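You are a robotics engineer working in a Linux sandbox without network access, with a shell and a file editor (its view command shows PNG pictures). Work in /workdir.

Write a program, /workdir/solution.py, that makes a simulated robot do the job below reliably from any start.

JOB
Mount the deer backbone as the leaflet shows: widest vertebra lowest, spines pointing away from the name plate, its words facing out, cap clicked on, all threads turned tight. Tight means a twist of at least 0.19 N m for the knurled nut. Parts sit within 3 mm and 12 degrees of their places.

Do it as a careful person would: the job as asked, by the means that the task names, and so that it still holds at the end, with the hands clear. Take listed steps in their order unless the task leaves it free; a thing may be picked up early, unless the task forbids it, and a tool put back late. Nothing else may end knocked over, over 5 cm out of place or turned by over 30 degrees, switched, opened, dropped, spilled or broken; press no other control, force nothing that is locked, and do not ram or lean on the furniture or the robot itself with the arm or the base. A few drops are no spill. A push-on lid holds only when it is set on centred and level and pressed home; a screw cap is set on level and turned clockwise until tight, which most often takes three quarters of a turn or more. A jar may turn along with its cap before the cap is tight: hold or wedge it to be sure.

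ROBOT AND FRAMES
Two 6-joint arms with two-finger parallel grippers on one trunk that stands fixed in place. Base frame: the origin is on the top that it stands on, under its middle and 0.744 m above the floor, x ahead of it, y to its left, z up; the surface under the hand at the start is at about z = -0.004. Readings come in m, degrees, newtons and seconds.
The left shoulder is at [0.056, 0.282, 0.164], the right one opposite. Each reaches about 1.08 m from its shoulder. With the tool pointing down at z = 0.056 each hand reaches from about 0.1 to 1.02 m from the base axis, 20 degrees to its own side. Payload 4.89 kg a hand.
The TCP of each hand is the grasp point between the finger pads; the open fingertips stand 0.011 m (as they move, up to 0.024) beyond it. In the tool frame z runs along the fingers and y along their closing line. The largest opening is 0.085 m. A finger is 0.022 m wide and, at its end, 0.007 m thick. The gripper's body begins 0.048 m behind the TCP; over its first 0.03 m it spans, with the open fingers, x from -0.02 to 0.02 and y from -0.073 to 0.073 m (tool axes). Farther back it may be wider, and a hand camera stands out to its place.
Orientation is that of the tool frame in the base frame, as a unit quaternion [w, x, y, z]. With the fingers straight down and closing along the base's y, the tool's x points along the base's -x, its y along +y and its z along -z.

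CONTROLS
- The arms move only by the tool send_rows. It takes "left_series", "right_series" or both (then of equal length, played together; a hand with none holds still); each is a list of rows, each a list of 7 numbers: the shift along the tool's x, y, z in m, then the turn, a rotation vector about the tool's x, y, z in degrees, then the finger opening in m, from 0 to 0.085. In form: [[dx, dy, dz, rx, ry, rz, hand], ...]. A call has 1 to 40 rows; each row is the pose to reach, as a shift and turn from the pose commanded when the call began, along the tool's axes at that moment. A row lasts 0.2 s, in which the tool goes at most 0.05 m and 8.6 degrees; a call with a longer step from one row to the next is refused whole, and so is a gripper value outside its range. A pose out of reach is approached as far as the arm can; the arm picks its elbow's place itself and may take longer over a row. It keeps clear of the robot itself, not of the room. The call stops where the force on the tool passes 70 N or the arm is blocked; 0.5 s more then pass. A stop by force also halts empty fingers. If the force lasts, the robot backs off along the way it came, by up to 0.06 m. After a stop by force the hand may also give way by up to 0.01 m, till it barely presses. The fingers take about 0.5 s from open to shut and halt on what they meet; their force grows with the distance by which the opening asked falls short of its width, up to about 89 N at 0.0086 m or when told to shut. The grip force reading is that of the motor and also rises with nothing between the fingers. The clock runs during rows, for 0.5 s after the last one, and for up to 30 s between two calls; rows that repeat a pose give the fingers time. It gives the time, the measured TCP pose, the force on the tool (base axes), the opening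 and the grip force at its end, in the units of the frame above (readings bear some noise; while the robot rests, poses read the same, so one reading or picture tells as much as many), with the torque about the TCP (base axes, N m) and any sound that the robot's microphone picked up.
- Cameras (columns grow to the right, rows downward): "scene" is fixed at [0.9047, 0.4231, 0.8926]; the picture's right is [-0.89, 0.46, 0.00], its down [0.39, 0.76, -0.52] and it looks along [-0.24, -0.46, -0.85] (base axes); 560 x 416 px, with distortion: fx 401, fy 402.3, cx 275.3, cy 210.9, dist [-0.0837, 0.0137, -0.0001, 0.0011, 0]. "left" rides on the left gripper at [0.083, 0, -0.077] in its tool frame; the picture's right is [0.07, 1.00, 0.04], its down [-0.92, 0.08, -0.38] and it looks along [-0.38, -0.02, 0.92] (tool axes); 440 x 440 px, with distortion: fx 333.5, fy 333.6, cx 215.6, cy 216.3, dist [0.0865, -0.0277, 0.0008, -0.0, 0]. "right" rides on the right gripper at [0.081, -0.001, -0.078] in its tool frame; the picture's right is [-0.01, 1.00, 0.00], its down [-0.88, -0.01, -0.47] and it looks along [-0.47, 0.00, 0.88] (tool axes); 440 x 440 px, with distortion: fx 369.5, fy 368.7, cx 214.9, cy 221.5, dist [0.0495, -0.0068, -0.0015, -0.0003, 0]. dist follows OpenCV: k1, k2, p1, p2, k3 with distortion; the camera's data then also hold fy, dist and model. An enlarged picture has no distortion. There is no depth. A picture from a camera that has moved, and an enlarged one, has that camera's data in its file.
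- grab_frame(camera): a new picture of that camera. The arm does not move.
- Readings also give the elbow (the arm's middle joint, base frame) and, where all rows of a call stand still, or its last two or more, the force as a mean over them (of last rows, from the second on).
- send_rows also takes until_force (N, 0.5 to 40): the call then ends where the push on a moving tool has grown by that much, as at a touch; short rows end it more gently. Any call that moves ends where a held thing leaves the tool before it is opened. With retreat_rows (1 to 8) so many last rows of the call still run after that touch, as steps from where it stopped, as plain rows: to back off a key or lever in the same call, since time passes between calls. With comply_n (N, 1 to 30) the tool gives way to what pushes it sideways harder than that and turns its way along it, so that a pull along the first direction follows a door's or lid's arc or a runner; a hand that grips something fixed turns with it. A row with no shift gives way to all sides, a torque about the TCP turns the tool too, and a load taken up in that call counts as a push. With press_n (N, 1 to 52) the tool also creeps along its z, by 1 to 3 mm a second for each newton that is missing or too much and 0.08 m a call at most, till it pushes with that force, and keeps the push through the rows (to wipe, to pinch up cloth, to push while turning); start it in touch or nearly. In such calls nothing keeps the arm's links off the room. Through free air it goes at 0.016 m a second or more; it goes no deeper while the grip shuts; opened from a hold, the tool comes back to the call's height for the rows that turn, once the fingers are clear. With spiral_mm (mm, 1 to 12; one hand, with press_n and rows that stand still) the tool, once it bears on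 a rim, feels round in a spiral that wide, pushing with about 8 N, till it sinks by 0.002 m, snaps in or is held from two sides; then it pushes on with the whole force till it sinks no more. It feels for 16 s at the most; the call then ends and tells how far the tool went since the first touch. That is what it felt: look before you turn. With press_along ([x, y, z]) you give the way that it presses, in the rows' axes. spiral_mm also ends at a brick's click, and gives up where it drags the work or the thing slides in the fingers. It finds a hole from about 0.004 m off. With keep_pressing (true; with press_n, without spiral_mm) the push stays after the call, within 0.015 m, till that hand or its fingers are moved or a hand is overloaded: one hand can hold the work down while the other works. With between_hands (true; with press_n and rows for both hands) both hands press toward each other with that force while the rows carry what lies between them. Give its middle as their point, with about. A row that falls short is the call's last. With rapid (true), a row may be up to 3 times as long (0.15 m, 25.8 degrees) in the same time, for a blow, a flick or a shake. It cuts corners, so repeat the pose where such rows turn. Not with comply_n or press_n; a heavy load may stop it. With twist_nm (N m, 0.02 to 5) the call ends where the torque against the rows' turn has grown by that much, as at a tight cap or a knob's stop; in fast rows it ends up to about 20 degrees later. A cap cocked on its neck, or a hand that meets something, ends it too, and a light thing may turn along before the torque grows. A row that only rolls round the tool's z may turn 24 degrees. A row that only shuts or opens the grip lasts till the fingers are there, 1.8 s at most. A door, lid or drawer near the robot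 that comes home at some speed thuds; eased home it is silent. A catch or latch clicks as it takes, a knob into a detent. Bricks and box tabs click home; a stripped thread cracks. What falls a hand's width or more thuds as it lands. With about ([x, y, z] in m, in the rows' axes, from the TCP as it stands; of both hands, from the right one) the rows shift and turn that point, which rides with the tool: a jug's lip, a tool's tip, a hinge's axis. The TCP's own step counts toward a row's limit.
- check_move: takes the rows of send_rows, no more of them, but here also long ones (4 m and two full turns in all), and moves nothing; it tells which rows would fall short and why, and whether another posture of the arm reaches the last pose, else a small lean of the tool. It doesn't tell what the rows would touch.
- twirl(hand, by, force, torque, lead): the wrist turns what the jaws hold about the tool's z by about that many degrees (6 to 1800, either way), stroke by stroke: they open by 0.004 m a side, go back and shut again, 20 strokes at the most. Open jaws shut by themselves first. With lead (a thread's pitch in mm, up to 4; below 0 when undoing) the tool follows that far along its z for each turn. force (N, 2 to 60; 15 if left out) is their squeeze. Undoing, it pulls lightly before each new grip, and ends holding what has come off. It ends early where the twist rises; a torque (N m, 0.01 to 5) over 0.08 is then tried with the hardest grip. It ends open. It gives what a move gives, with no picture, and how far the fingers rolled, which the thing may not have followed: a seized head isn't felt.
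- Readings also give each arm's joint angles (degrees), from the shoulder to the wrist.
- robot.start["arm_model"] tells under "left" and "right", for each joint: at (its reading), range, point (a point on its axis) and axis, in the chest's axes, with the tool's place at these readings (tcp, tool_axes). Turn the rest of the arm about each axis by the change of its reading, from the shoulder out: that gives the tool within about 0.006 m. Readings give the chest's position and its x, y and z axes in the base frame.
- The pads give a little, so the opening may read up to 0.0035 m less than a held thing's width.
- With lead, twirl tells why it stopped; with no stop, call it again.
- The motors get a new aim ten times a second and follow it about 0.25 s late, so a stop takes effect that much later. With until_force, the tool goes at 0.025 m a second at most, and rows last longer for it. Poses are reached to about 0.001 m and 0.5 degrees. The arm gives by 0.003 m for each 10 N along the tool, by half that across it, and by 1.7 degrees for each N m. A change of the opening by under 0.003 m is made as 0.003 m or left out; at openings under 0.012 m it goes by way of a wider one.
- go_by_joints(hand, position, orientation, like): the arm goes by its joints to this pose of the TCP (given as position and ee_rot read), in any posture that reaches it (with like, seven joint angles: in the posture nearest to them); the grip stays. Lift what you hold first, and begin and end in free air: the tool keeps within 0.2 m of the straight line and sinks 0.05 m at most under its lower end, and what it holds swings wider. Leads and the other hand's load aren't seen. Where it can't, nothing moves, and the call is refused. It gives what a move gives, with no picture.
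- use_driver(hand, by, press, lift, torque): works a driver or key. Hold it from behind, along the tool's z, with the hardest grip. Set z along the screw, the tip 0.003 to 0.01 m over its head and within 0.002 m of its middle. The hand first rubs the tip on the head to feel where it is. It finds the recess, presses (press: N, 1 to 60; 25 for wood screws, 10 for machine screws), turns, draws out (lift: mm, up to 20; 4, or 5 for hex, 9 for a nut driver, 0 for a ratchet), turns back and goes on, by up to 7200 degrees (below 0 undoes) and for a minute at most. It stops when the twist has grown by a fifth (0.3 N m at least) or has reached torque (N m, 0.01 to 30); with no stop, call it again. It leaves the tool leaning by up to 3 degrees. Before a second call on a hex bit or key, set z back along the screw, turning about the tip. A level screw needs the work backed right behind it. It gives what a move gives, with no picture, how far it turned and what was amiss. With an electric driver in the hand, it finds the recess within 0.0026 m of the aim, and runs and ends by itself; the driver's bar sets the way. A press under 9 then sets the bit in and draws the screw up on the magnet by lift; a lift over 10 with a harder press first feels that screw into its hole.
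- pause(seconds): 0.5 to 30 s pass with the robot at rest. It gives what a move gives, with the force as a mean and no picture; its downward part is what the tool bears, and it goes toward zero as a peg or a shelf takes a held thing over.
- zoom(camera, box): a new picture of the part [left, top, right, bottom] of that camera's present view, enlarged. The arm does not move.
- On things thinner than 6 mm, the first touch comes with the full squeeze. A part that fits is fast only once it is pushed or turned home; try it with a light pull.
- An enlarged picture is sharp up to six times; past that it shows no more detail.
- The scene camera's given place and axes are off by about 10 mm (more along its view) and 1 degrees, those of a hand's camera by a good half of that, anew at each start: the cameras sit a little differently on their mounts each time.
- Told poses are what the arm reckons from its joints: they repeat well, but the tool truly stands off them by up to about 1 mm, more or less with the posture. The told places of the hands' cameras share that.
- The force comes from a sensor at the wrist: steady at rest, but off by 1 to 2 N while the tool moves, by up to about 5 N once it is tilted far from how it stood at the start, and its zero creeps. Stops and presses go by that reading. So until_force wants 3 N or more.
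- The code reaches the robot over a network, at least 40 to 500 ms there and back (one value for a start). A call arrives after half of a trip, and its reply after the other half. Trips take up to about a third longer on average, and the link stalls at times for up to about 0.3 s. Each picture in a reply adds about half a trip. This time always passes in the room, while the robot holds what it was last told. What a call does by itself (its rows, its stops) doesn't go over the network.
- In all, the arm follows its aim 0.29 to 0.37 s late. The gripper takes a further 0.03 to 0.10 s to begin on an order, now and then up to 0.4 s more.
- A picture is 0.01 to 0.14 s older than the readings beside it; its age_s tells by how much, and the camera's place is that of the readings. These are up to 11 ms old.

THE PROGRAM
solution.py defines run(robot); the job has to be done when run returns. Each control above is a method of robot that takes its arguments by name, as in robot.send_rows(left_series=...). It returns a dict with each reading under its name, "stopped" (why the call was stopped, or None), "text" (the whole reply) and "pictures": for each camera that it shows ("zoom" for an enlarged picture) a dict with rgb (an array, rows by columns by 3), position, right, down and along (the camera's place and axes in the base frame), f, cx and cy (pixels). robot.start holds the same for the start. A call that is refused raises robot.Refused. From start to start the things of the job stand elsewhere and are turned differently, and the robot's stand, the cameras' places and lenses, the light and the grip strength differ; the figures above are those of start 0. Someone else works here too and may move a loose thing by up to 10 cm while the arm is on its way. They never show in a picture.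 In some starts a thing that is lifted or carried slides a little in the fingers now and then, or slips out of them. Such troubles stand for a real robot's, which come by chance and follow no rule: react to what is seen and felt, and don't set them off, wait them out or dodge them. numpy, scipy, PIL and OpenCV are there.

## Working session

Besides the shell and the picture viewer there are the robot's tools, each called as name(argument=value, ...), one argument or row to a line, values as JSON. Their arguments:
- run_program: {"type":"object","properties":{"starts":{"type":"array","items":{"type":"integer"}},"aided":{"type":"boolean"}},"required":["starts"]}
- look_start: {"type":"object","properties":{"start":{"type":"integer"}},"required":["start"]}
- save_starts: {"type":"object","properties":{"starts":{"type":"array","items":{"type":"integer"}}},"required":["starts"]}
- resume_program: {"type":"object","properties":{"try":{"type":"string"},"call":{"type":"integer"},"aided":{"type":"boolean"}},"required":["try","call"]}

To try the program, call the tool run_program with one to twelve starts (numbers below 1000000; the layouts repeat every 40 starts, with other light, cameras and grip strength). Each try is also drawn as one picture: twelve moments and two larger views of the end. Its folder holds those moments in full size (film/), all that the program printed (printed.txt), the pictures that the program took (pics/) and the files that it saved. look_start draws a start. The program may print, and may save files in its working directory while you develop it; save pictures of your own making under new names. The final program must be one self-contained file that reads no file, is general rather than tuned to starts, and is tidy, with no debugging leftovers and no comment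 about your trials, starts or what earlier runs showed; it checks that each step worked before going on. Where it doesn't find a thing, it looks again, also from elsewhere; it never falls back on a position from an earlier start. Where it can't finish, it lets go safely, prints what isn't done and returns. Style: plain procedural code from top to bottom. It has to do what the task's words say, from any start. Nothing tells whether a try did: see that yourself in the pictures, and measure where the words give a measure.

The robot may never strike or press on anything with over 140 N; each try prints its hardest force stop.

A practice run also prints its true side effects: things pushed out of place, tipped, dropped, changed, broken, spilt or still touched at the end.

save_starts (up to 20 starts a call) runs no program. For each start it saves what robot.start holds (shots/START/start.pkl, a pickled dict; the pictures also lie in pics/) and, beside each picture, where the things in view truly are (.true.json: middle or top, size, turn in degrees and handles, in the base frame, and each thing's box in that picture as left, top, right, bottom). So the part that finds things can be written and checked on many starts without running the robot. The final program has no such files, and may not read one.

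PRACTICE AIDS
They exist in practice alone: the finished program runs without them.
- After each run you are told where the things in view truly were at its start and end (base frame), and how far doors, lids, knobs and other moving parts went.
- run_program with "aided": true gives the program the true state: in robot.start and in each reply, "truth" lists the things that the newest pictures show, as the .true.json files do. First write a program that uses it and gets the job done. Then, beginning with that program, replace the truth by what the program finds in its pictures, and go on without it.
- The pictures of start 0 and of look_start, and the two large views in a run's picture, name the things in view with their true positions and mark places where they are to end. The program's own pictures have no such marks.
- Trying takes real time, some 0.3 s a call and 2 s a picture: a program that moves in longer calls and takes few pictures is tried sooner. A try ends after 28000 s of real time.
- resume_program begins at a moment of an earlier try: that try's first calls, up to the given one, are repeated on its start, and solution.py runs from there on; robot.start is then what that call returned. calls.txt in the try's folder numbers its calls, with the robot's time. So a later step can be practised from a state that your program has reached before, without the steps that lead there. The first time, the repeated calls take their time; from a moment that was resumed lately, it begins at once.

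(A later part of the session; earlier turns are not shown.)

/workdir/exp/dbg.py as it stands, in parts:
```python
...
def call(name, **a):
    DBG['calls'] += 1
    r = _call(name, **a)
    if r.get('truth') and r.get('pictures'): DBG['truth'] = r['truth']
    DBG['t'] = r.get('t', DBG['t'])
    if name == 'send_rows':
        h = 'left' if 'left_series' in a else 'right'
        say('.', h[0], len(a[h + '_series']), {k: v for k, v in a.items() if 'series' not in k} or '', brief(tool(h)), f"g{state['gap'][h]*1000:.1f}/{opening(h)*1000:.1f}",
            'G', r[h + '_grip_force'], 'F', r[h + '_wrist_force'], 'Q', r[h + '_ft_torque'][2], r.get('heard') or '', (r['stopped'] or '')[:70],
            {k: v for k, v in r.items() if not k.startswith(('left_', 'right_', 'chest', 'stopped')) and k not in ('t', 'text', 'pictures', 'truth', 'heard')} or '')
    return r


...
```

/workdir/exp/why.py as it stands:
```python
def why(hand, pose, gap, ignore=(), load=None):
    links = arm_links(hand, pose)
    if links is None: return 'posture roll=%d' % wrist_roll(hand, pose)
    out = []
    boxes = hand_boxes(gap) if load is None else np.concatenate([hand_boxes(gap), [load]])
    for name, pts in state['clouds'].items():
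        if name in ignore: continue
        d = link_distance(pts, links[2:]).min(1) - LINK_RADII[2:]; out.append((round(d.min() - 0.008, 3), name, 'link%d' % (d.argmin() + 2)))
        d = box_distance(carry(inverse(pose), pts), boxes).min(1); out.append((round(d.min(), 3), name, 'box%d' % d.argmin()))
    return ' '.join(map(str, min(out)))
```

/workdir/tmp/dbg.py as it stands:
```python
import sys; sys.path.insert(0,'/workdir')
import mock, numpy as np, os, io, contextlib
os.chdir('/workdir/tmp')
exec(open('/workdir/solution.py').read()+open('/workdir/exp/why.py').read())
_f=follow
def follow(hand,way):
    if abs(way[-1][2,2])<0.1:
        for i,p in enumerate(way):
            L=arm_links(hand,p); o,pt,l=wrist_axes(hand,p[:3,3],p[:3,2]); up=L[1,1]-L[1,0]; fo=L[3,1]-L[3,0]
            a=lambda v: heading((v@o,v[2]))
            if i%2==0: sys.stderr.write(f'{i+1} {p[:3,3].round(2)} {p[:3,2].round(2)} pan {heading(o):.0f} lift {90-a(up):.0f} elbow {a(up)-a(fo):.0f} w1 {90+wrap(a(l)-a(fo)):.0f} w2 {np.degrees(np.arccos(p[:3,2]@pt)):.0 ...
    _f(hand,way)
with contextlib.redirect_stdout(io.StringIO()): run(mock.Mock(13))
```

```bash
cd /workdir
cat tmp/all.txt; awk '/try_mounting cap/{f=1} f' runs/016_start4/log.txt | cut -c1-230 | head -90
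```

```text
      1   SIM leaflet at [0.09 0.  ]
      5 Trying again: there is no free way for the arm
      1   SIM released cap from 0.0
      1   SIM leaflet at [0. 0.]
      1 START 8 sim time 844 calls 364 pics 185 cpu 64.0 on 14 leaflet [0. 0.]
      7 Trying again: no hand can take the nut where it lies
      1 Giving up: no hand can take the nut where it lies
      1 Not mounted: ['nut', 'cap', 'name plate']
      1 START 9 sim time 484 calls 192 pics 139 cpu 35.6 on 11 leaflet [0. 0.]
      1   SIM leaflet at [0.2  0.02]
      1   SIM released bone from 0.0
      1   SIM leaflet at [0.   0.04]
      1 START 10 sim time 809 calls 335 pics 178 cpu 148.9 on 14 leaflet [0.   0.04]
      1   SIM leaflet at [0.04 0.  ]
      1   SIM leaflet at [0.   0.01]
      1 START 11 sim time 763 calls 323 pics 176 cpu 184.0 on 14 leaflet [0.   0.01]
      1   SIM released disc from -0.0
      1 Trying again: there is no free way for the arm
      1   SIM released bone from 0.0
      1 Trying again: there is no free way for the arm
      1   SIM released bone from 0.0
      1   SIM released bone from -0.0
      7 Trying again: there is no free way for the arm
      1 Giving up: there is no free way for the arm
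      1 Not mounted: ['cap', 'name plate']
      1 START 12 sim time 797 calls 337 pics 182 cpu 144.8 on 12 leaflet [0. 0.]
      1   SIM leaflet at [0.04 0.01]
      1   SIM leaflet at [0.04 0.23]
      1   SIM leaflet at [0.   0.05]
      1 START 13 sim time 813 calls 336 pics 179 cpu 96.0 on 14 leaflet [0.   0.05]
      7 Trying again: there is no free way for the arm
      1 Giving up: there is no free way for the arm
      1 Not mounted: ['cork disc 3', 'vertebra 4', 'cork disc 4', 'vertebra 5', 'cork disc 5', 'vertebra 6', 'nut', 'cap', 'name plate']
      1 START 14 sim time 287 calls 113 pics 97 cpu 29.4 on 5 leaflet [0. 0.]
      1   SIM leaflet at [0.12 0.02]
      1   SIM leaflet at [0.   0.02]
      1 START 15 sim time 759 calls 328 pics 175 cpu 44.8 on 14 leaflet [0.   0.02]
      2   SIM released bone from 0.0
      7 Trying again: there is no free way for the arm
      1 Giving up: there is no free way for the arm
      1 Not mounted: ['cap', 'name plate']
      1 START 16 sim time 732 calls 309 pics 167 cpu 77.2 on 12 leaflet [0. 0.]
      1 Trying again: the stand could not be measured
      1   SIM leaflet at [0.12 0.65]
      1   SIM leaflet at [0.   0.04]
      1 START 18 sim time 798 calls 331 pics 183 cpu 47.6 on 14 leaflet [0.   0.04]
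      7 Trying again: there is no free way to the leaflet
      1 Giving up: there is no free way to the leaflet
      1 Not mounted: ['vertebra 1', 'cork disc 1', 'vertebra 2', 'cork disc 2', 'vertebra 3', 'cork disc 3', 'vertebra 4', 'cork disc 4', 'vertebra 5', 'cork disc 5', 've
      1 START 19 sim time 66 calls 17 pics 36 cpu 45.9 on 0 leaflet [0. 0.]
  857.9 c539 try_mounting cap
  857.9 c539   search stand
  860.0 c540     . l 5  <453.3 -36.6 385.6 y-60.1 l157.8> g85.0/85.2 G 0.1 F [-0.7, -0.2, 0.2] Q 0.01   {"left joints allow a turn about the tool's z of": [330.0, -20.0]}
  860.0 c541     scan view184 [0.4696, -0.0707, 0.0] [stand]
  860.0 c542       recognise [stand] view185 [217.2355, 217.8404] 0.0350
  860.0 c542         = recognise [[0.7250 stand3 <469.4 -70.7 -0.0 y108.4 l0.0>]] cpu 0.5
  860.0 c542       = scan None cpu 2.4
  860.0 c542     = search [view184] cpu 2.5
  860.0 c542   make_plan cap
  860.0 c542     = make_plan {cost=0.0002 hand=left grasp={pose=<0.0 18.5 8.3 y26.6 l90.0> width=0.0144 gap=0.0274 cost=0.0000 final=True} spin=280} cpu 0.1
  860.0 c542   look_closely left cap -170.6888
  867.4 c543     . l 17  <547.6 338.5 141.5 y-170.5 l158.0> g85.0/85.2 G 0.0 F [0.2, 0.0, -0.8] Q -0.01   {"left joints allow a turn about the tool's z of": [170.0, -170.0]}
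  867.4 c545     refit_board [view187] 0.0040
  867.4 c545       fit board [187] <479.3 -51.8 0.0 y92.8 l0.0> -> <479.0 -53.1 0.0 y92.7 l0.0> [0.94]
  867.4 c545       = refit_board <479.0 -53.1 0.0 y92.7 l0.0> cpu 0.0
  867.4 c545     recognise [cap] view186 [218.386, 220.8519] 0.0250
  867.4 c545       = recognise [[0.6954 cap3 <501.9 334.1 6.5 y99.6 l89.6>]] cpu 0.1
  867.4 c545     = look_closely view186 cpu 0.4
  867.4 c545   make_plan cap
  867.4 c545     = make_plan {cost=0.0002 hand=left grasp={pose=<0.0 18.5 8.3 y26.6 l90.0> width=0.0144 gap=0.0274 cost=0.0000 final=True} spin=280} cpu 0.1
  867.4 c545   pick_up left cap {pose=<0.0 18.5 8.3 y26.6 l90.0> width=0.0144 gap=0.0274 cost=0.0000 final=True} view186
  869.9 c546     . l 4  <509.6 335.8 84.9 y-170.4 l179.5> g27.4/26.8 G 0.0 F [-0.6, 0.8, 0.0] Q -0.02   {"left joints allow a turn about the tool's z of": [170.0, -170.0]}
  869.9 c547     fit cap [186, 188] <501.9 334.1 6.5 y99.7 l89.6> -> <501.8 334.1 7.0 y99.7 l90.2> [0.73 0.74]
  871.8 c548     . l 4  <510.4 334.5 60.3 y-170.4 l178.7> g27.4/26.8 G 0.1 F [-0.5, 0.5, 0.7] Q 0.0   {"left joints allow a turn about the tool's z of": [180.0, -170.0]}
  872.8 c549     . l 1  <510.4 334.6 60.4 y-170.4 l178.7> g27.4/26.8 G 0.1 F [-0.4, 0.8, 0.8] Q -0.01   {"left joints allow a turn about the tool's z of": [180.0, -170.0]}
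  873.8 c550     . l 1  <509.6 333.8 60.4 y-170.4 l178.7> g27.4/26.8 G 0.1 F [-0.8, 0.4, 0.9] Q -0.01   {"left joints allow a turn about the tool's z of": [180.0, -170.0]}
  874.9 c551     . l 1  <510.8 333.6 60.3 y-170.4 l178.7> g27.4/26.8 G 0.1 F [-0.7, 0.3, 0.5] Q -0.01   {"left joints allow a turn about the tool's z of": [180.0, -170.0]}
  875.9 c552     . l 1  <510.3 334.4 60.1 y-170.4 l178.7> g27.4/26.8 G 0.0 F [-0.5, 0.7, 0.1] Q 0.01   {"left joints allow a turn about the tool's z of": [180.0, -170.0]}
  878.3 c553     . l 8 {'until_force': 4} <510.1 335.1 30.8 y-170.4 l178.7> g27.4/26.8 G 0.1 F [-0.6, 0.2, 0.7] Q -0.02   {"left joints allow a turn about the tool's z of": [180.0, -170.0]}
  879.9 c554     . l 4 {'until_force': 4} <510.4 335.1 25.9 y-170.4 l178.7> g27.4/26.8 G 0.1 F [-0.6, 0.6, -0.1] Q -0.02   {"left joints allow a turn about the tool's z of": [180.0, -170.0]}
  879.9 c554     measure_hold left cap <8.6 0.0 19.0 y89.9 l90.0>
  879.9 c555       fit cap [189] <8.6 0.0 19.0 y89.9 l90.0> -> <9.1 -0.1 18.1 y90.0 l90.2> [0.76]
  879.9 c555       fit cap [189] <9.1 -0.1 18.1 y90.0 l90.2> -> <9.1 -0.1 18.1 y90.0 l90.1> [0.76]
  879.9 c555       = measure_hold <9.1 -0.1 18.1 y90.0 l90.1> cpu 0.1
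  881.6 c556     . l 1  <510.4 335.1 25.8 y-170.4 l178.7> g9.4/14.0 G 37.9 F [-0.6, 0.9, 0.1] Q -0.02   {"left joints allow a turn about the tool's z of": [180.0, -170.0]}
  883.2 c557     . l 4  <510.2 333.6 85.7 y-170.4 l178.7> g9.4/14.0 G 37.9 F [-0.7, 1.1, 0.0] Q -0.04   {"left joints allow a turn about the tool's z of": [180.0, -170.0]}
  883.2 c557     = pick_up <9.1 0.0 18.1 y90.0 l90.1> cpu 0.4
  883.2 c557   insert left cap <9.1 0.0 18.1 y90.0 l90.1> 280
  889.8 c558     . l 27  <461.5 -55.9 267.9 y116.2 l90.3> g9.4/14.0 G 37.7 F [1.4, -1.3, 0.5] Q -0.03   {"left joints allow a turn about the tool's z of": [170.0, -170.0]}
  889.8 c558     line_up left cap <9.1 0.0 18.1 y90.0 l90.1> 280
  889.8 c558       measure_hold left cap <9.1 0.0 18.1 y90.0 l90.1>
  889.8 c559         fit cap [190] <9.1 0.0 18.1 y90.0 l90.1> -> <8.4 0.4 18.2 y90.1 l90.1> [0.72]
  889.8 c559         fit cap [190] <8.4 0.4 18.2 y90.1 l90.1> -> <8.4 0.4 18.2 y90.1 l90.1> [0.72]
  889.8 c559         = measure_hold <8.4 0.4 18.2 y90.1 l90.1> cpu 0.0
  889.8 c559       measure_nut left [[cap <470.9 -71.4 259.4 y28.7 l0.2>]]
  889.8 c560         fit nut [191] <469.4 -70.7 217.7 y108.4 l0.0> -> <469.7 -69.6 218.0 y108.4 l0.0> [0.34]
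  889.8 c560         = measure_nut 0.0002 cpu 0.0
  889.8 c560       = line_up [<460.4 -54.0 255.2 y166.9 l90.1> <8.4 0.4 18.2 y90.1 l90.1>] cpu 0.1
  891.3 c561     . l 1  <460.8 -54.9 265.9 y123.4 l90.2> g9.4/14.0 G 38.3 F [1.7, -0.9, 0.8] Q -0.11   {"left joints allow a turn about the tool's z of": [170.0, -170.0]}
  892.5 c562     . l 2  <460.0 -53.9 257.9 y123.1 l90.2> g9.4/14.0 G 37.6 F [1.6, -1.3, 1.1] Q -0.08   {"left joints allow a turn about the tool's z of": [170.0, -170.0]}
  893.5 c563     . l 1  <461.4 -54.0 257.1 y116.0 l90.3> g9.4/14.0 G 37.7 F [0.9, -0.9, 0.2] Q -0.02   {"left joints allow a turn about the tool's z of": [170.0, -170.0]}
  894.5 c564     . l 1  <460.2 -54.6 258.1 y116.0 l90.3> g9.4/14.0 G 38.1 F [1.4, -0.9, 0.6] Q -0.07   {"left joints allow a turn about the tool's z of": [170.0, -170.0]}
  895.6 c565     . l 1  <460.3 -53.2 258.0 y116.0 l90.3> g9.4/14.0 G 38.1 F [1.4, -1.2, 0.6] Q -0.04   {"left joints allow a turn about the tool's z of": [170.0, -170.0]}
  896.6 c566     . l 1  <460.2 -54.5 256.9 y116.0 l90.3> g9.4/14.0 G 38.6 F [1.6, -1.1, 0.6] Q -0.09   {"left joints allow a turn about the tool's z of": [170.0, -170.0]}
  899.6 c567     . l 11 {'until_force': 3.5} <460.9 -54.3 249.8 y115.9 l90.3> g9.4/14.0 G 38.2 F [1.4, -0.4, 0.9] Q -0.12   {"left joints allow a turn about the tool's z of": [170.0, -170.0]}
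  901.4 c568     . l 5 {'until_force': 5} <460.7 -54.0 246.7 y-104.4 l89.6> g9.4/14.0 G 37.9 F [1.4, -1.0, 4.5] Q -0.08   {"left joints allow a turn about the tool's z of": [170.0, -170.0]}
  901.4 c568     measure_hold left cap <8.4 0.4 18.2 y90.1 l90.1>
  901.4 c569       fit cap [192] <8.4 0.4 18.2 y90.1 l90.1> -> <8.6 0.3 17.8 y90.1 l89.7> [0.35]
  901.4 c569       fit cap [192] <8.6 0.3 17.8 y90.1 l89.7> -> <8.8 0.3 17.5 y90.2 l89.6> [0.35]
  901.4 c569       = measure_hold <8.8 0.3 17.5 y90.2 l89.6> cpu 0.1
  901.4 c569     = insert 0.0089 cpu 0.5
  902.9 c570   . l 1  <460.5 -53.8 245.9 y-157.2 l90.0> g27.4/27.2 G 0.1 F [2.0, -0.7, 0.6] Q -0.15   {"left joints allow a turn about the tool's z of": [170.0, -170.0]}
  904.1 c571   . l 2  <461.0 -54.0 274.4 y-165.4 l90.1> g27.4/27.2 G 0.1 F [0.9, -0.6, 0.5] Q -0.05   {"left joints allow a turn about the tool's z of": [170.0, -170.0]}
  904.1 c571   check_seat left cap
  904.1 c572     fit cap [193] <469.7 -69.6 239.7 y108.4 l0.0> -> <469.6 -69.9 238.6 y108.3 l0.3> [0.63]
  904.1 c572     = check_seat [-0.0011 0.6284] cpu 0.0
  904.1 c572   = try_mounting None cpu 4.1
  904.1 c572 click_cap
  904.1 c572   hover_over_rod 0.0000 0.0600 0
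  908.8 c573     . l 17  <469.1 -70.0 306.1 y142.2 l179.8> g85.0/85.2 G 0.1 F [-0.7, 0.5, 0.4] Q -0.02   {"left joints allow a turn about the tool's z of": [170.0, -170.0]}
  908.8 c573     measure_stand left [0.4697, -0.0696, 0.2316] 0.0250
  908.8 c575       fit stand [194, 195] <469.7 -69.6 0.0 y108.4 l0.0> -> <469.5 -70.7 0.1 y108.4 l0.0> [0.46 0.63]
  908.8 c575       fit stand [194] <469.5 -70.7 0.1 y108.4 l0.0> -> <469.6 -70.7 0.1 y108.4 l0.0> [0.46]
  908.8 c575       = measure_stand None cpu 0.3
  908.8 c575     = hover_over_rod left cpu 0.6
  908.8 c575   measure_nut left [[cap <469.6 -70.7 239.8 y108.4 l0.0>]]
  908.8 c576     fit nut [196] <469.6 -70.7 217.8 y108.4 l0.0> -> <469.9 -70.6 217.9 y108.4 l0.0> [0.65]
  908.8 c576     = measure_nut 0.0001 cpu 0.0
  911.2 c577   . l 1  <469.1 -69.9 306.0 y142.2 l179.7> g0.0/0.0 G 44.9 F [-0.4, 0.3, 0.3] Q 0.0   {"left joints allow a turn about the tool's z of": [170.0, -170.0]}
  912.7 c578   . l 3  <472.1 -67.8 290.5 y142.3 l179.8> g0.0/0.0 G 45.1 F [-0.8, 0.3, 0.5] Q -0.02   {"left joints allow a turn about the tool's z of": [170.0, -170.0]}
  915.4 c579   . l 14 {'until_force': 4} <471.8 -67.3 280.9 y142.3 l179.7> g0.0/0.0 G 45.2 F [-0.4, 0.9, 1.3] Q -0.02  stopped in row 10 (left hand): the force on the tool changed by as muc {"left joints allow a turn about the too
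  915.4 c579   bear_down left 58 0.5000 0.0120
  916.4 c580     . l 1  <471.8 -67.3 280.7 y142.2 l179.7> g0.0/0.0 G 44.6 F [-0.4, 0.9, 4.5] Q -0.03   {"left joints allow a turn about the tool's z of": [170.0, -170.0]}
  917.6 c581     . l 1  <472.0 -67.5 280.5 y142.2 l179.8> g0.0/0.0 G 45.4 F [-1.1, 1.4, 8.1] Q -0.03   {"left joints allow a turn about the tool's z of": [170.0, -170.0]}
  918.6 c582     . l 1  <472.2 -67.7 280.4 y142.2 l179.8> g0.0/0.0 G 44.8 F [-1.5, 1.6, 11.8] Q -0.02   {"left joints allow a turn about the tool's z of": [170.0, -170.0]}
  919.6 c583     . l 1  <472.4 -67.8 280.3 y142.2 l179.8> g0.0/0.0 G 45.5 F [-2.0, 2.5, 14.1] Q -0.03   {"left joints allow a turn about the tool's z of": [170.0, -170.0]}
  920.6 c584     . l 1  <472.5 -67.7 280.1 y142.2 l179.7> g0.0/0.0 G 44.9 F [-0.6, 0.8, 19.0] Q -0.01   {"left joints allow a turn about the tool's z of": [170.0, -170.0]}
  921.7 c585     . l 1  <472.5 -67.6 280.0 y142.2 l179.5> g0.0/0.0 G 45.2 F [-0.6, 0.6, 22.9] Q -0.01   {"left joints allow a turn about the tool's z of": [170.0, -170.0]}
  922.7 c586     . l 1  <472.7 -67.7 279.8 y142.2 l179.5> g0.0/0.0 G 45.2 F [-1.3, 0.9, 26.8] Q 0.0   {"left joints allow a turn about the tool's z of": [170.0, -170.0]}
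  923.7 c587     . l 1  <472.8 -67.8 279.6 y142.2 l179.4> g0.0/0.0 G 45.1 F [-1.4, 1.4, 31.1] Q -0.01   {"left joints allow a turn about the tool's z of": [170.0, -170.0]}
```

```bash
cd /workdir && sed -i "s/not k.startswith(('left_', 'right_', 'chest', 'stopped'))/not k.startswith(('left_', 'right_', 'chest', 'stopped')) and 'joints allow' not in k/" exp/dbg.py; sed -i -E 's/ *\{"(left|right) joints allow[^]]*\]\}?//' runs/016_*/log.txt; for s in 4 7 13; do echo == $s; awk '/bear_down (left|right) 58/{f=1} f' runs/016_start$s/log.txt | cut -c9-160 | sed -E 's/g0.0.0.0 G [0-9.]+//; s/ +/ /g' | sed -n '8,27p'; done
```

```text
== 4
c586 . l 1 <472.7 -67.7 279.8 y142.2 l179.5> F [-1.3, 0.9, 26.8] Q 0.0
c587 . l 1 <472.8 -67.8 279.6 y142.2 l179.4> F [-1.4, 1.4, 31.1] Q -0.01
c588 . l 1 <473.0 -67.8 279.4 y142.2 l179.3> F [-1.7, 1.3, 35.0] Q -0.01
c589 . l 1 <473.3 -68.1 279.2 y142.2 l179.3> F [-1.6, 2.1, 39.1] Q 0.0
c590 . l 1 <473.3 -67.8 278.6 y142.2 l179.1> F [-0.3, 2.3, 40.2] Q -0.01 snap
c591 . l 1 <472.9 -67.9 278.6 y142.2 l179.2> F [-1.9, 4.5, 43.6] Q -0.02
c591 TROUBLE the arm fell short of its goal
c591 TROUBLE the arm fell short of its goal
c591 click_cap
c591 hover_over_rod 0.0000 0.0600 0
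c592 . l 2 <469.3 -70.1 284.4 y141.8 l179.3> g85.0/85.2 G 0.1 F [-0.5, 0.8, -0.9] Q -0.03
c592 TROUBLE the arm fell short of its goal
c592 TROUBLE the arm fell short of its goal
c592 measure_leaflet
c593 . l 9 <286.7 -78.3 491.8 y85.1 l172.8> g85.0/85.2 G 0.1 F [-0.2, 0.5, 0.5] Q -0.05
c595 . l 8 <258.7 220.8 491.9 y85.3 l173.0> g85.0/85.2 G 0.1 F [-0.7, 0.9, -0.5] Q -0.02
c596 find_leaflet [view197 view198] <298.7 -7.3 -9.0 y95.2 l0.0>
c596 = find_leaflet <298.7 -7.1 -9.0 y95.2 l0.0> cpu 0.3
c596 = measure_leaflet None cpu 0.6
c596 move_leaflet <261.6 -44.5 -9.0 y95.2 l0.0>
== 7
c633 . l 1 <389.3 -167.4 292.0 y130.7 l179.4> F [-1.3, 2.3, 25.2] Q 0.0
c634 . l 1 <389.4 -167.0 291.9 y130.7 l179.4> F [-1.5, 3.0, 29.4] Q -0.01
c635 . l 1 <389.5 -166.9 291.8 y130.7 l179.3> F [-1.6, 3.3, 33.3] Q -0.01
c636 . l 1 <389.6 -166.9 291.7 y130.7 l179.3> F [-2.2, 4.0, 37.2] Q -0.01
c637 . l 1 <389.6 -166.8 291.6 y130.7 l179.1> F [-2.7, 4.3, 39.1] Q -0.02
c638 . l 1 <389.6 -166.8 291.5 y130.7 l178.9> F [-2.9, 4.9, 42.7] Q -0.01
c638 TROUBLE the arm fell short of its goal
c638 TROUBLE the arm fell short of its goal
c638 click_cap
c638 hover_over_rod 0.0000 0.0600 0
c639 . l 2 <386.5 -170.4 298.2 y130.3 l178.9> g85.0/84.8 G 0.1 F [0.3, 0.2, 0.4] Q -0.01
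c639 TROUBLE the arm fell short of its goal
c639 TROUBLE the arm fell short of its goal
c639 measure_leaflet
c640 . l 10 <284.4 -23.4 493.1 y69.9 l173.1> g85.0/84.8 G 0.0 F [-0.4, -0.1, 1.0] Q -0.02
c642 . l 8 <338.4 272.1 492.2 y69.9 l172.9> g85.0/84.8 G 0.0 F [-1.1, 0.1, 1.0] Q -0.02
c643 find_leaflet [view195 view196] <306.6 52.8 0.9 y79.8 l0.0>
c643 = find_leaflet <307.7 53.0 0.9 y79.9 l0.0> cpu 0.3
c643 = measure_leaflet None cpu 0.6
c643 move_leaflet <280.8 -103.7 0.9 y80.0 l0.0>
== 13
c648 . l 1 <429.9 90.4 286.1 y153.5 l179.3> F [-2.0, 2.2, 28.5] Q 0.05
c649 . l 1 <430.1 90.4 286.0 y153.5 l179.4> F [-4.6, 4.0, 33.6] Q 0.05
c650 . l 1 <430.0 90.6 285.9 y153.5 l179.2> F [-3.9, 3.2, 37.6] Q 0.07
c651 . l 1 <430.3 90.6 285.7 y153.5 l179.2> F [-4.4, 3.5, 41.9] Q 0.07
c652 . l 1 <430.3 90.7 285.7 y153.5 l179.1> F [-4.9, 3.6, 44.2] Q 0.06
c653 . l 1 <430.4 90.7 285.6 y153.5 l178.9> F [-5.5, 3.9, 48.9] Q 0.06
c654 . l 1 <430.3 90.6 285.5 y153.5 l178.8> F [-4.8, 6.6, 53.3] Q 0.05
c655 . l 1 <430.4 90.6 285.5 y153.5 l178.9> F [-5.7, 6.7, 58.4] Q 0.05
c655 = bear_down False cpu 0.0
c655 bear_down left 15 0.1000 0.0020
c655 = bear_down False cpu 0.0
c656 . l 8 <429.9 90.8 318.4 y153.5 l179.7> F [-0.4, 0.1, 0.2] Q 0.05
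c657 . l 1 <429.9 90.7 318.2 y153.5 l179.7> g85.0/84.7 G 0.1 F [-0.3, 0.2, 0.4] Q 0.06
c657 check_seat left cap
c658 fit cap [225] <428.0 87.6 246.2 y-54.1 l0.0> -> <427.5 87.6 245.5 y-54.9 l0.2> [0.76]
c658 = check_seat [-0.0007 0.7596] cpu 0.0
c658 = click_cap None cpu 0.6
c658 click_cap
c658 hover_over_rod 0.0000 0.0600 0
c659 . l 2 <428.1 87.6 313.0 y153.5 l179.8> g85.0/84.7 G 0.0 F [-0.1, 0.4, 0.7] Q 0.06
```

```bash
cd /workdir && python lv.py 016_4 186 189-196 197 198 200
```

```text
(no output)
```

View /workdir/tmp/m.png

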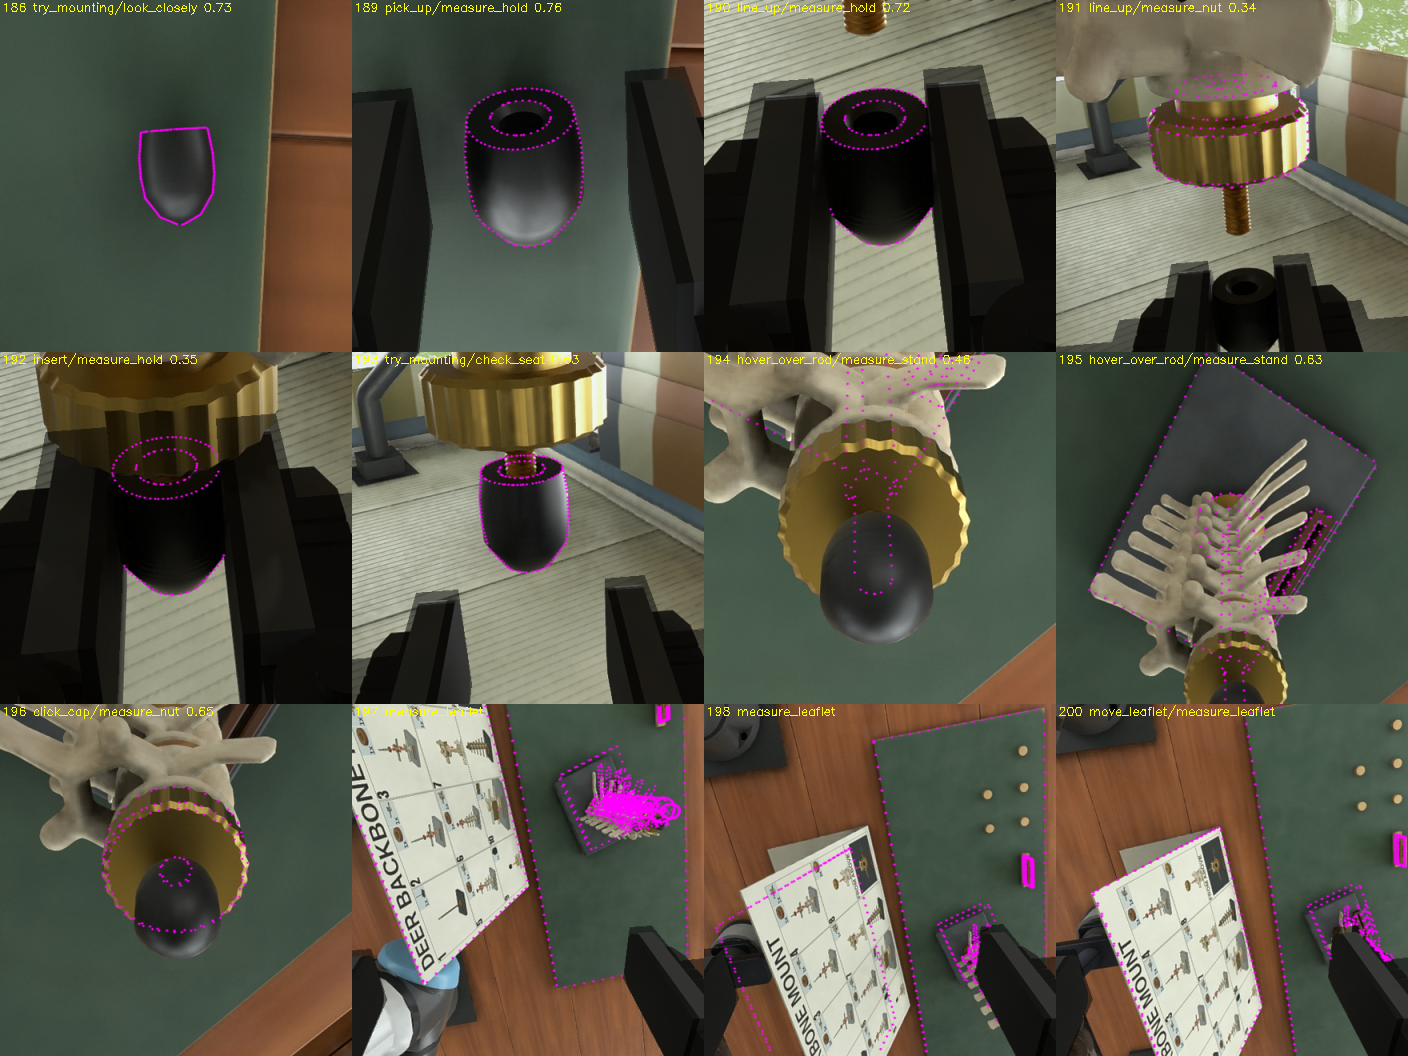

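```bash
cd /workdir && ls && wc -l src/*.py && cat build.sh && cat src/a_base.py src/b_things.py
```

```text
__pycache__
all.sh
build.sh
dev.py
ds.py
ed.py
exp
lv.py
mock.py
mont.py
old
opt.py
pics
runs
shots
sim.py
solution.py
src
start0
tmp
  103 src/a_base.py
  190 src/b_things.py
  326 src/c_arm.py
   67 src/d_look.py
  174 src/e_fit.py
  181 src/f_find.py
  204 src/g_survey.py
  164 src/h_plan.py
   95 src/i_leaflet.py
  337 src/j_work.py
 1841 total
#!/bin/bash
# build.sh            -> clean solution;  build.sh dbg [exp.py] -> with the development log
cd /workdir; if [ "$1" = dbg ]; then cat src/*.py $2 exp/dbg.py > solution.py; else cat src/*.py > solution.py; fi; python -m py_compile solution.py && wc -l solution.py
import functools
import itertools

import cv2
import numpy as np
from numpy.lib.stride_tricks import sliding_window_view
from scipy import ndimage
from scipy.spatial import ConvexHull
from scipy.spatial.distance import cdist
from scipy.spatial.transform import Rotation

HANDS = ('left', 'right')
OTHER = {'left': 'right', 'right': 'left'}
SIDE = {'left': 1.0, 'right': -1.0}
EX, EY, EZ = np.eye(3)
MM = 0.001

# What the program has learnt so far: the robot's readings and calibration, and the things by name.
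state = {}
things = {}


class Trouble(Exception):
    """A step did not work out."""


# ---------------------------------------------------------------- geometry

def frame(rotation=np.eye(3), position=(0, 0, 0)):
    pose = np.eye(4)
    pose[:3, :3], pose[:3, 3] = rotation, position
    return pose


def shift(x=0.0, y=0.0, z=0.0):
    return frame(position=(x, y, z))


def turn(axis, degrees):
    return frame(cv2.Rodrigues(np.asarray(axis, float) * np.radians(degrees))[0])


def inverse(pose):
    return frame(pose[:3, :3].T, -pose[:3, :3].T @ pose[:3, 3])


def carry(pose, points):
    return np.asarray(points) @ pose[:3, :3].T + pose[:3, 3]


def unit(vector):
    return vector / np.maximum(np.linalg.norm(vector, axis=-1, keepdims=True), 1e-12)


def cross(a, b):
    return np.array([a[1] * b[2] - a[2] * b[1], a[2] * b[0] - a[0] * b[2], a[0] * b[1] - a[1] * b[0]])


def wrap(degrees):
    return (degrees + 180) % 360 - 180


def heading(vector):
    return np.degrees(np.arctan2(vector[1], vector[0]))


def lean(axis):
    """Degrees between a direction and straight up."""
    return np.degrees(np.arccos(np.clip(axis[2], -1, 1)))


def turn_vector(pose):
    return Rotation.from_matrix(pose[:3, :3]).as_rotvec(degrees=True)


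def apart(a, b):
    """Distance in m and angle in degrees between two poses."""
    return np.linalg.norm(a[:3, 3] - b[:3, 3]), np.linalg.norm(turn_vector(inverse(a) @ b))


def upright(position, yaw=0.0):
    return shift(*position) @ turn(EZ, yaw)


def hand_down(position, azimuth, tilt=0.0):
    """Fingers down, camera on the side of the azimuth. A positive tilt swings the camera up over the fingers."""
    return upright(position, azimuth) @ turn(EX, 180) @ turn(EY, tilt)


def line(a, b, step):
    a, b = np.array(a, float), np.array(b, float)
    return np.linspace(a, b, max(2, int(np.ceil(np.linalg.norm(b - a) / step)) + 1))


def balls(points, radius):
    """A cloud: points, each with a radius."""
    return np.c_[points, np.full(len(points), radius)]


def cloud_distance(a, b):
    return (cdist(a[:, :3], b[:, :3]) - a[:, 3:] - b[:, 3]).min()


# ---------------------------------------------------------------- the things' shapes
# A shape is made of convex solids and of marks: loops on or just under a face, such as the rim of a bore.
# Sizes are nominal, in mm; the kit's true scale is measured on the stand. A part's frame lies at the lower end of
# its bore, z along the bore. Assembled, all frames share the stand's axes: spines along +y, slot and words toward -y.

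BOARD_THICKNESS = 9 * MM
COLLAR_TOP, ROD_TOP = 30.5 * MM, 251.2 * MM
SLOT_Y, SLOT_TOP, SLOT_FLOOR = -42.3 * MM, 29.2 * MM, 21.5 * MM
NUT_THREAD = 6 * MM  # the last of the nut's way, which it has to be turned
CAP_LOOSE = 7 * MM  # how far the cap goes on before it has to be pressed
TIGHT = 0.28  # N m; 0.19 is asked for


def ring(radius, z, count=32):
    angles = np.arange(count) * 2 * np.pi / count
    return np.c_[radius * np.cos(angles), radius * np.sin(angles), np.full(count, z)]


def rectangle(width, depth, z, y=0):
    return np.array([[i * width / 2, y + j * depth / 2, z] for i, j in ((-1, -1), (1, -1), (1, 1), (-1, 1))])


def block(width, depth, bottom, top, y=0):
    return np.vstack([rectangle(width, depth, bottom, y), rectangle(width, depth, top, y)])


def lathe(*profile):
    return np.vstack([ring(radius, z) for radius, z in profile])


def ball(centre, radii):
    return np.vstack([ring(np.cos(rise), np.sin(rise), 10) for rise in np.radians([-72, -36, 0, 36, 72])]) * radii + centre


def post(x, y, z, radius, half_height):
    """An upright spindle. The hull of two of them is a blade."""
    return np.vstack([ring(radius * girth, z + half_height * rise, 6)
                      for girth, rise in ((0.4, -1), (1, -0.6), (1, 0.6), (0.4, 1))]) + [x, y, 0]


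def stand_shape():
    slate, collar, shoulder, top = 20.16, 30.50, 221.31, 251.19
    slot_y, slot_top, rod, tip, lip = -42.30, 29.24, 5.90, 2.51, 2.08
    solids = [block(147, 107.87, 0, slate), block(70.71, 13.61, slate, slot_top, slot_y),
              lathe((19.7, slate), (19.7, 24.69), (13.27, collar)),
              np.vstack([block(rod, rod, collar, shoulder), rectangle(3, 3, 223.11)]),
              lathe((tip, 220), (tip, top - 1), (tip - 0.5, top - 0.3), (1.2, top))]
    width, depth = 59.80, 3.41
    marks = [(rectangle(width + lip, depth + lip, slot_top, slot_y), EZ, 0), (rectangle(width, depth, slot_top - 1.01, slot_y), EZ, 1.5)]
    return solids, marks


def disc_shape():
    radius, height, bore, rim = 12.31, 5.90, 4.55, 5.59
    marks = [(ring(rim, height), EZ, 0), (ring(bore, height - 1), EZ, 1), (ring(rim, 0), -EZ, 0), (ring(bore, 1), -EZ, 1)]
    return [lathe((radius, 0), (radius, height))], marks


def nut_shape():
    radius, face, boss, height, bore, rim = 13.79, 12.88, 3.71, 13.63, 2.77, 3.05
    wheel = lathe((face, boss), (radius, boss + 1), (radius, height - 1), (face, height))
    marks = [(ring(rim, height), EZ, 0), (ring(bore, height - 0.5), EZ, 1), (ring(rim, 0), -EZ, 0)]
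    return [wheel, lathe((8.5, 0), (8.5, boss))], marks


def cap_shape():
    solid = lathe((6.63, 0), (7.30, 5), (7.31, 9), (6.73, 13), (4.01, 17), (0.5, 18.73))
    return [solid], [(ring(3.78, 0), -EZ, 0), (ring(2.74, 1), -EZ, 1)]


def plate_shape():
    label = rectangle(55.17, 20.75, -1.5, 19.43)[:, [0, 2, 1]]
    return [block(58.43, 2.96, 0, 31.4)], [(label, -EY, 0)]


def holder_shape():
    return [block(70.7, 13.6, 0, 9)], []


def bone_shape(rank):
    height, reach, length = 29.42 - 0.98 * rank, 60.91 - 7.36 * rank, 39.07 + 0.97 * rank
    radius, face, waist, level = 13.51, 12.82, 9.21, height / 2
    body = [lathe((face, 0), (radius, 1.5), (radius, 3), (waist, 8)), lathe((waist, 2), (waist, height - 2)),
            lathe((waist, height - 8), (radius, height - 3), (radius, height - 1.5), (face, height))]
    elbow = post(0.57 * reach + 4.31, -0.43, level - 0.22, 1.77, 4.81)
    corner, fork = post(8.54, 17.43, level + 0.11, 2.87, 7.55), post(0, 25.20, level + 0.92, 2.47, 6.85)
    half = [np.vstack([post(10, 4.86, level - 0.22, 3.12, 1.43), elbow]),
            np.vstack([elbow, post(reach, -7.81, level + 2.60, 1.45, 5.97)]),
            np.vstack([post(9.53, 8, level + 0.56, 1.87, 7.63), corner]), np.vstack([corner, fork]),
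            ball([12.25, 21.05, level + 7.48], [3.94, 3.44, 3.54]), ball([6.53, 24.50, level - 7.31], [2.90, 2.51, 4.12])]
    spine = np.vstack([post(0, 25, level + 0.45, 2.07, 7.25), post(0, length, level + 0.80, 2.22, 7.58)])
    marks = [(rectangle(side, side, z), normal, depth) for side, depth in ((9.84, 0), (6.17, 1.5))
             for z, normal in ((height - depth, EZ), (depth, -EZ))]
    return body + half + [solid * [-1, 1, 1] for solid in half] + [spine], marks


def leaflet_shape():
    return [np.vstack([rectangle(420.00, 1, 1), rectangle(420.00, 1, 263.00, 150.00)])], []


def board_shape():
    return [block(823.5, 303.7, -0.1, 0)], []


def pedestal_shape():
    return [lathe((9, -8), (9, 0))], []


# For each kind: its shape, how closely that follows the real thing, and the spacing of its obstacle points.
KINDS = {'stand': (stand_shape, 0.6 * MM, 8 * MM), 'bone': (bone_shape, 0.7 * MM, 5 * MM),
         'disc': (disc_shape, 0.4 * MM, 5 * MM), 'nut': (nut_shape, 0.5 * MM, 5 * MM),
         'cap': (cap_shape, 0.4 * MM, 4 * MM), 'plate': (plate_shape, 0.5 * MM, 6 * MM),
         'holder': (holder_shape, 0.6 * MM, 7 * MM), 'pedestal': (pedestal_shape, 0.6 * MM, 7 * MM),
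         'leaflet': (leaflet_shape, 5 * MM, 20 * MM), 'board': (board_shape, 3 * MM, 50 * MM)}


def surface_points(triangles, spacing):
    points = [triangles.reshape(-1, 3)]
    for a, b, c in triangles[np.ptp(triangles, axis=1).max(1) > spacing]:
        points += [line(a, point, spacing / 2) for point in line(b, c, spacing / 2)]
    points = np.vstack(points)
    return points[np.unique(np.floor(points / spacing), axis=0, return_index=True)[1]]


@functools.cache
def shape(kind, *rank):
    """A shape's corners, the planes of its faces, its edges with their two faces each, and its marks."""
    builder, grain, spacing = KINDS[kind]
    solids, marks = builder(*rank)
    planes, firsts, edges, sides, triangles = [], [], [], [], []
    for solid in solids:
        hull = ConvexHull(solid * MM)
        firsts.append(len(planes))
        for face, (corners, neighbours) in enumerate(zip(hull.simplices, hull.neighbors)):
            for corner, neighbour in enumerate(neighbours):
                if face < neighbour and hull.equations[face, :3] @ hull.equations[neighbour, :3] < 0.99999:
                    edges.append(hull.points[np.delete(corners, corner)])
                    sides.append((len(planes) + face, len(planes) + neighbour))
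        planes.extend(hull.equations)
        triangles.extend(hull.points[hull.simplices])
    planes, sides, corners = np.array(planes), np.array(sides), np.vstack(solids) * MM
    low, high = corners.min(0), corners.max(0)
    bend = (planes[sides[:, 0], :3] * planes[sides[:, 1], :3]).sum(1)
    return {'corners': corners, 'planes': planes, 'firsts': firsts, 'edges': np.array(edges), 'sides': sides,
            'creases': (bend < 0.8) & (kind != 'bone'), 'size': high - low, 'middle': (low + high) / 2, 'grain': grain,
            'marks': [(np.stack([loop, np.roll(loop, 1, 0)], 1) * MM, normal, depth * MM) for loop, normal, depth in marks],
            'cloud': surface_points(np.array(triangles), spacing)}


def shape_of(thing):
    return shape('bone', thing['rank']) if thing['kind'] == 'bone' else shape(thing['kind'])


def scale_of(thing):
    return 1.0 if thing['kind'] == 'leaflet' else state['scale']


def size(thing):
    return shape_of(thing)['size'] * scale_of(thing)


def middle(thing):
    """The middle of a thing's bounding box, in its own frame."""
    return shape_of(thing)['middle'] * scale_of(thing)


def centre(thing, pose=None):
    return carry(thing['pose'] if pose is None else pose, middle(thing))


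def cloud_of(thing, pose):
    return balls(carry(pose, shape_of(thing)['cloud'] * scale_of(thing)), 0.0)


def placed(*but):
    """The things whose places are known, but for the board and those named."""
    return [thing for name, thing in things.items() if thing['pose'] is not None and name not in ('board', *but)]


def beyond_board(points):
    """How far outside the board's outline the points lie; below zero within it."""
    board = things['board']
    return (np.abs(carry(inverse(board['pose']), points)[..., :2]) - size(board)[:2] / 2).max(-1)


def ground(points, margin=0.0):
    """The height of the board or, beside it, of the table under the points."""
    return state['board_z'] - BOARD_THICKNESS * (beyond_board(points) > margin)
```

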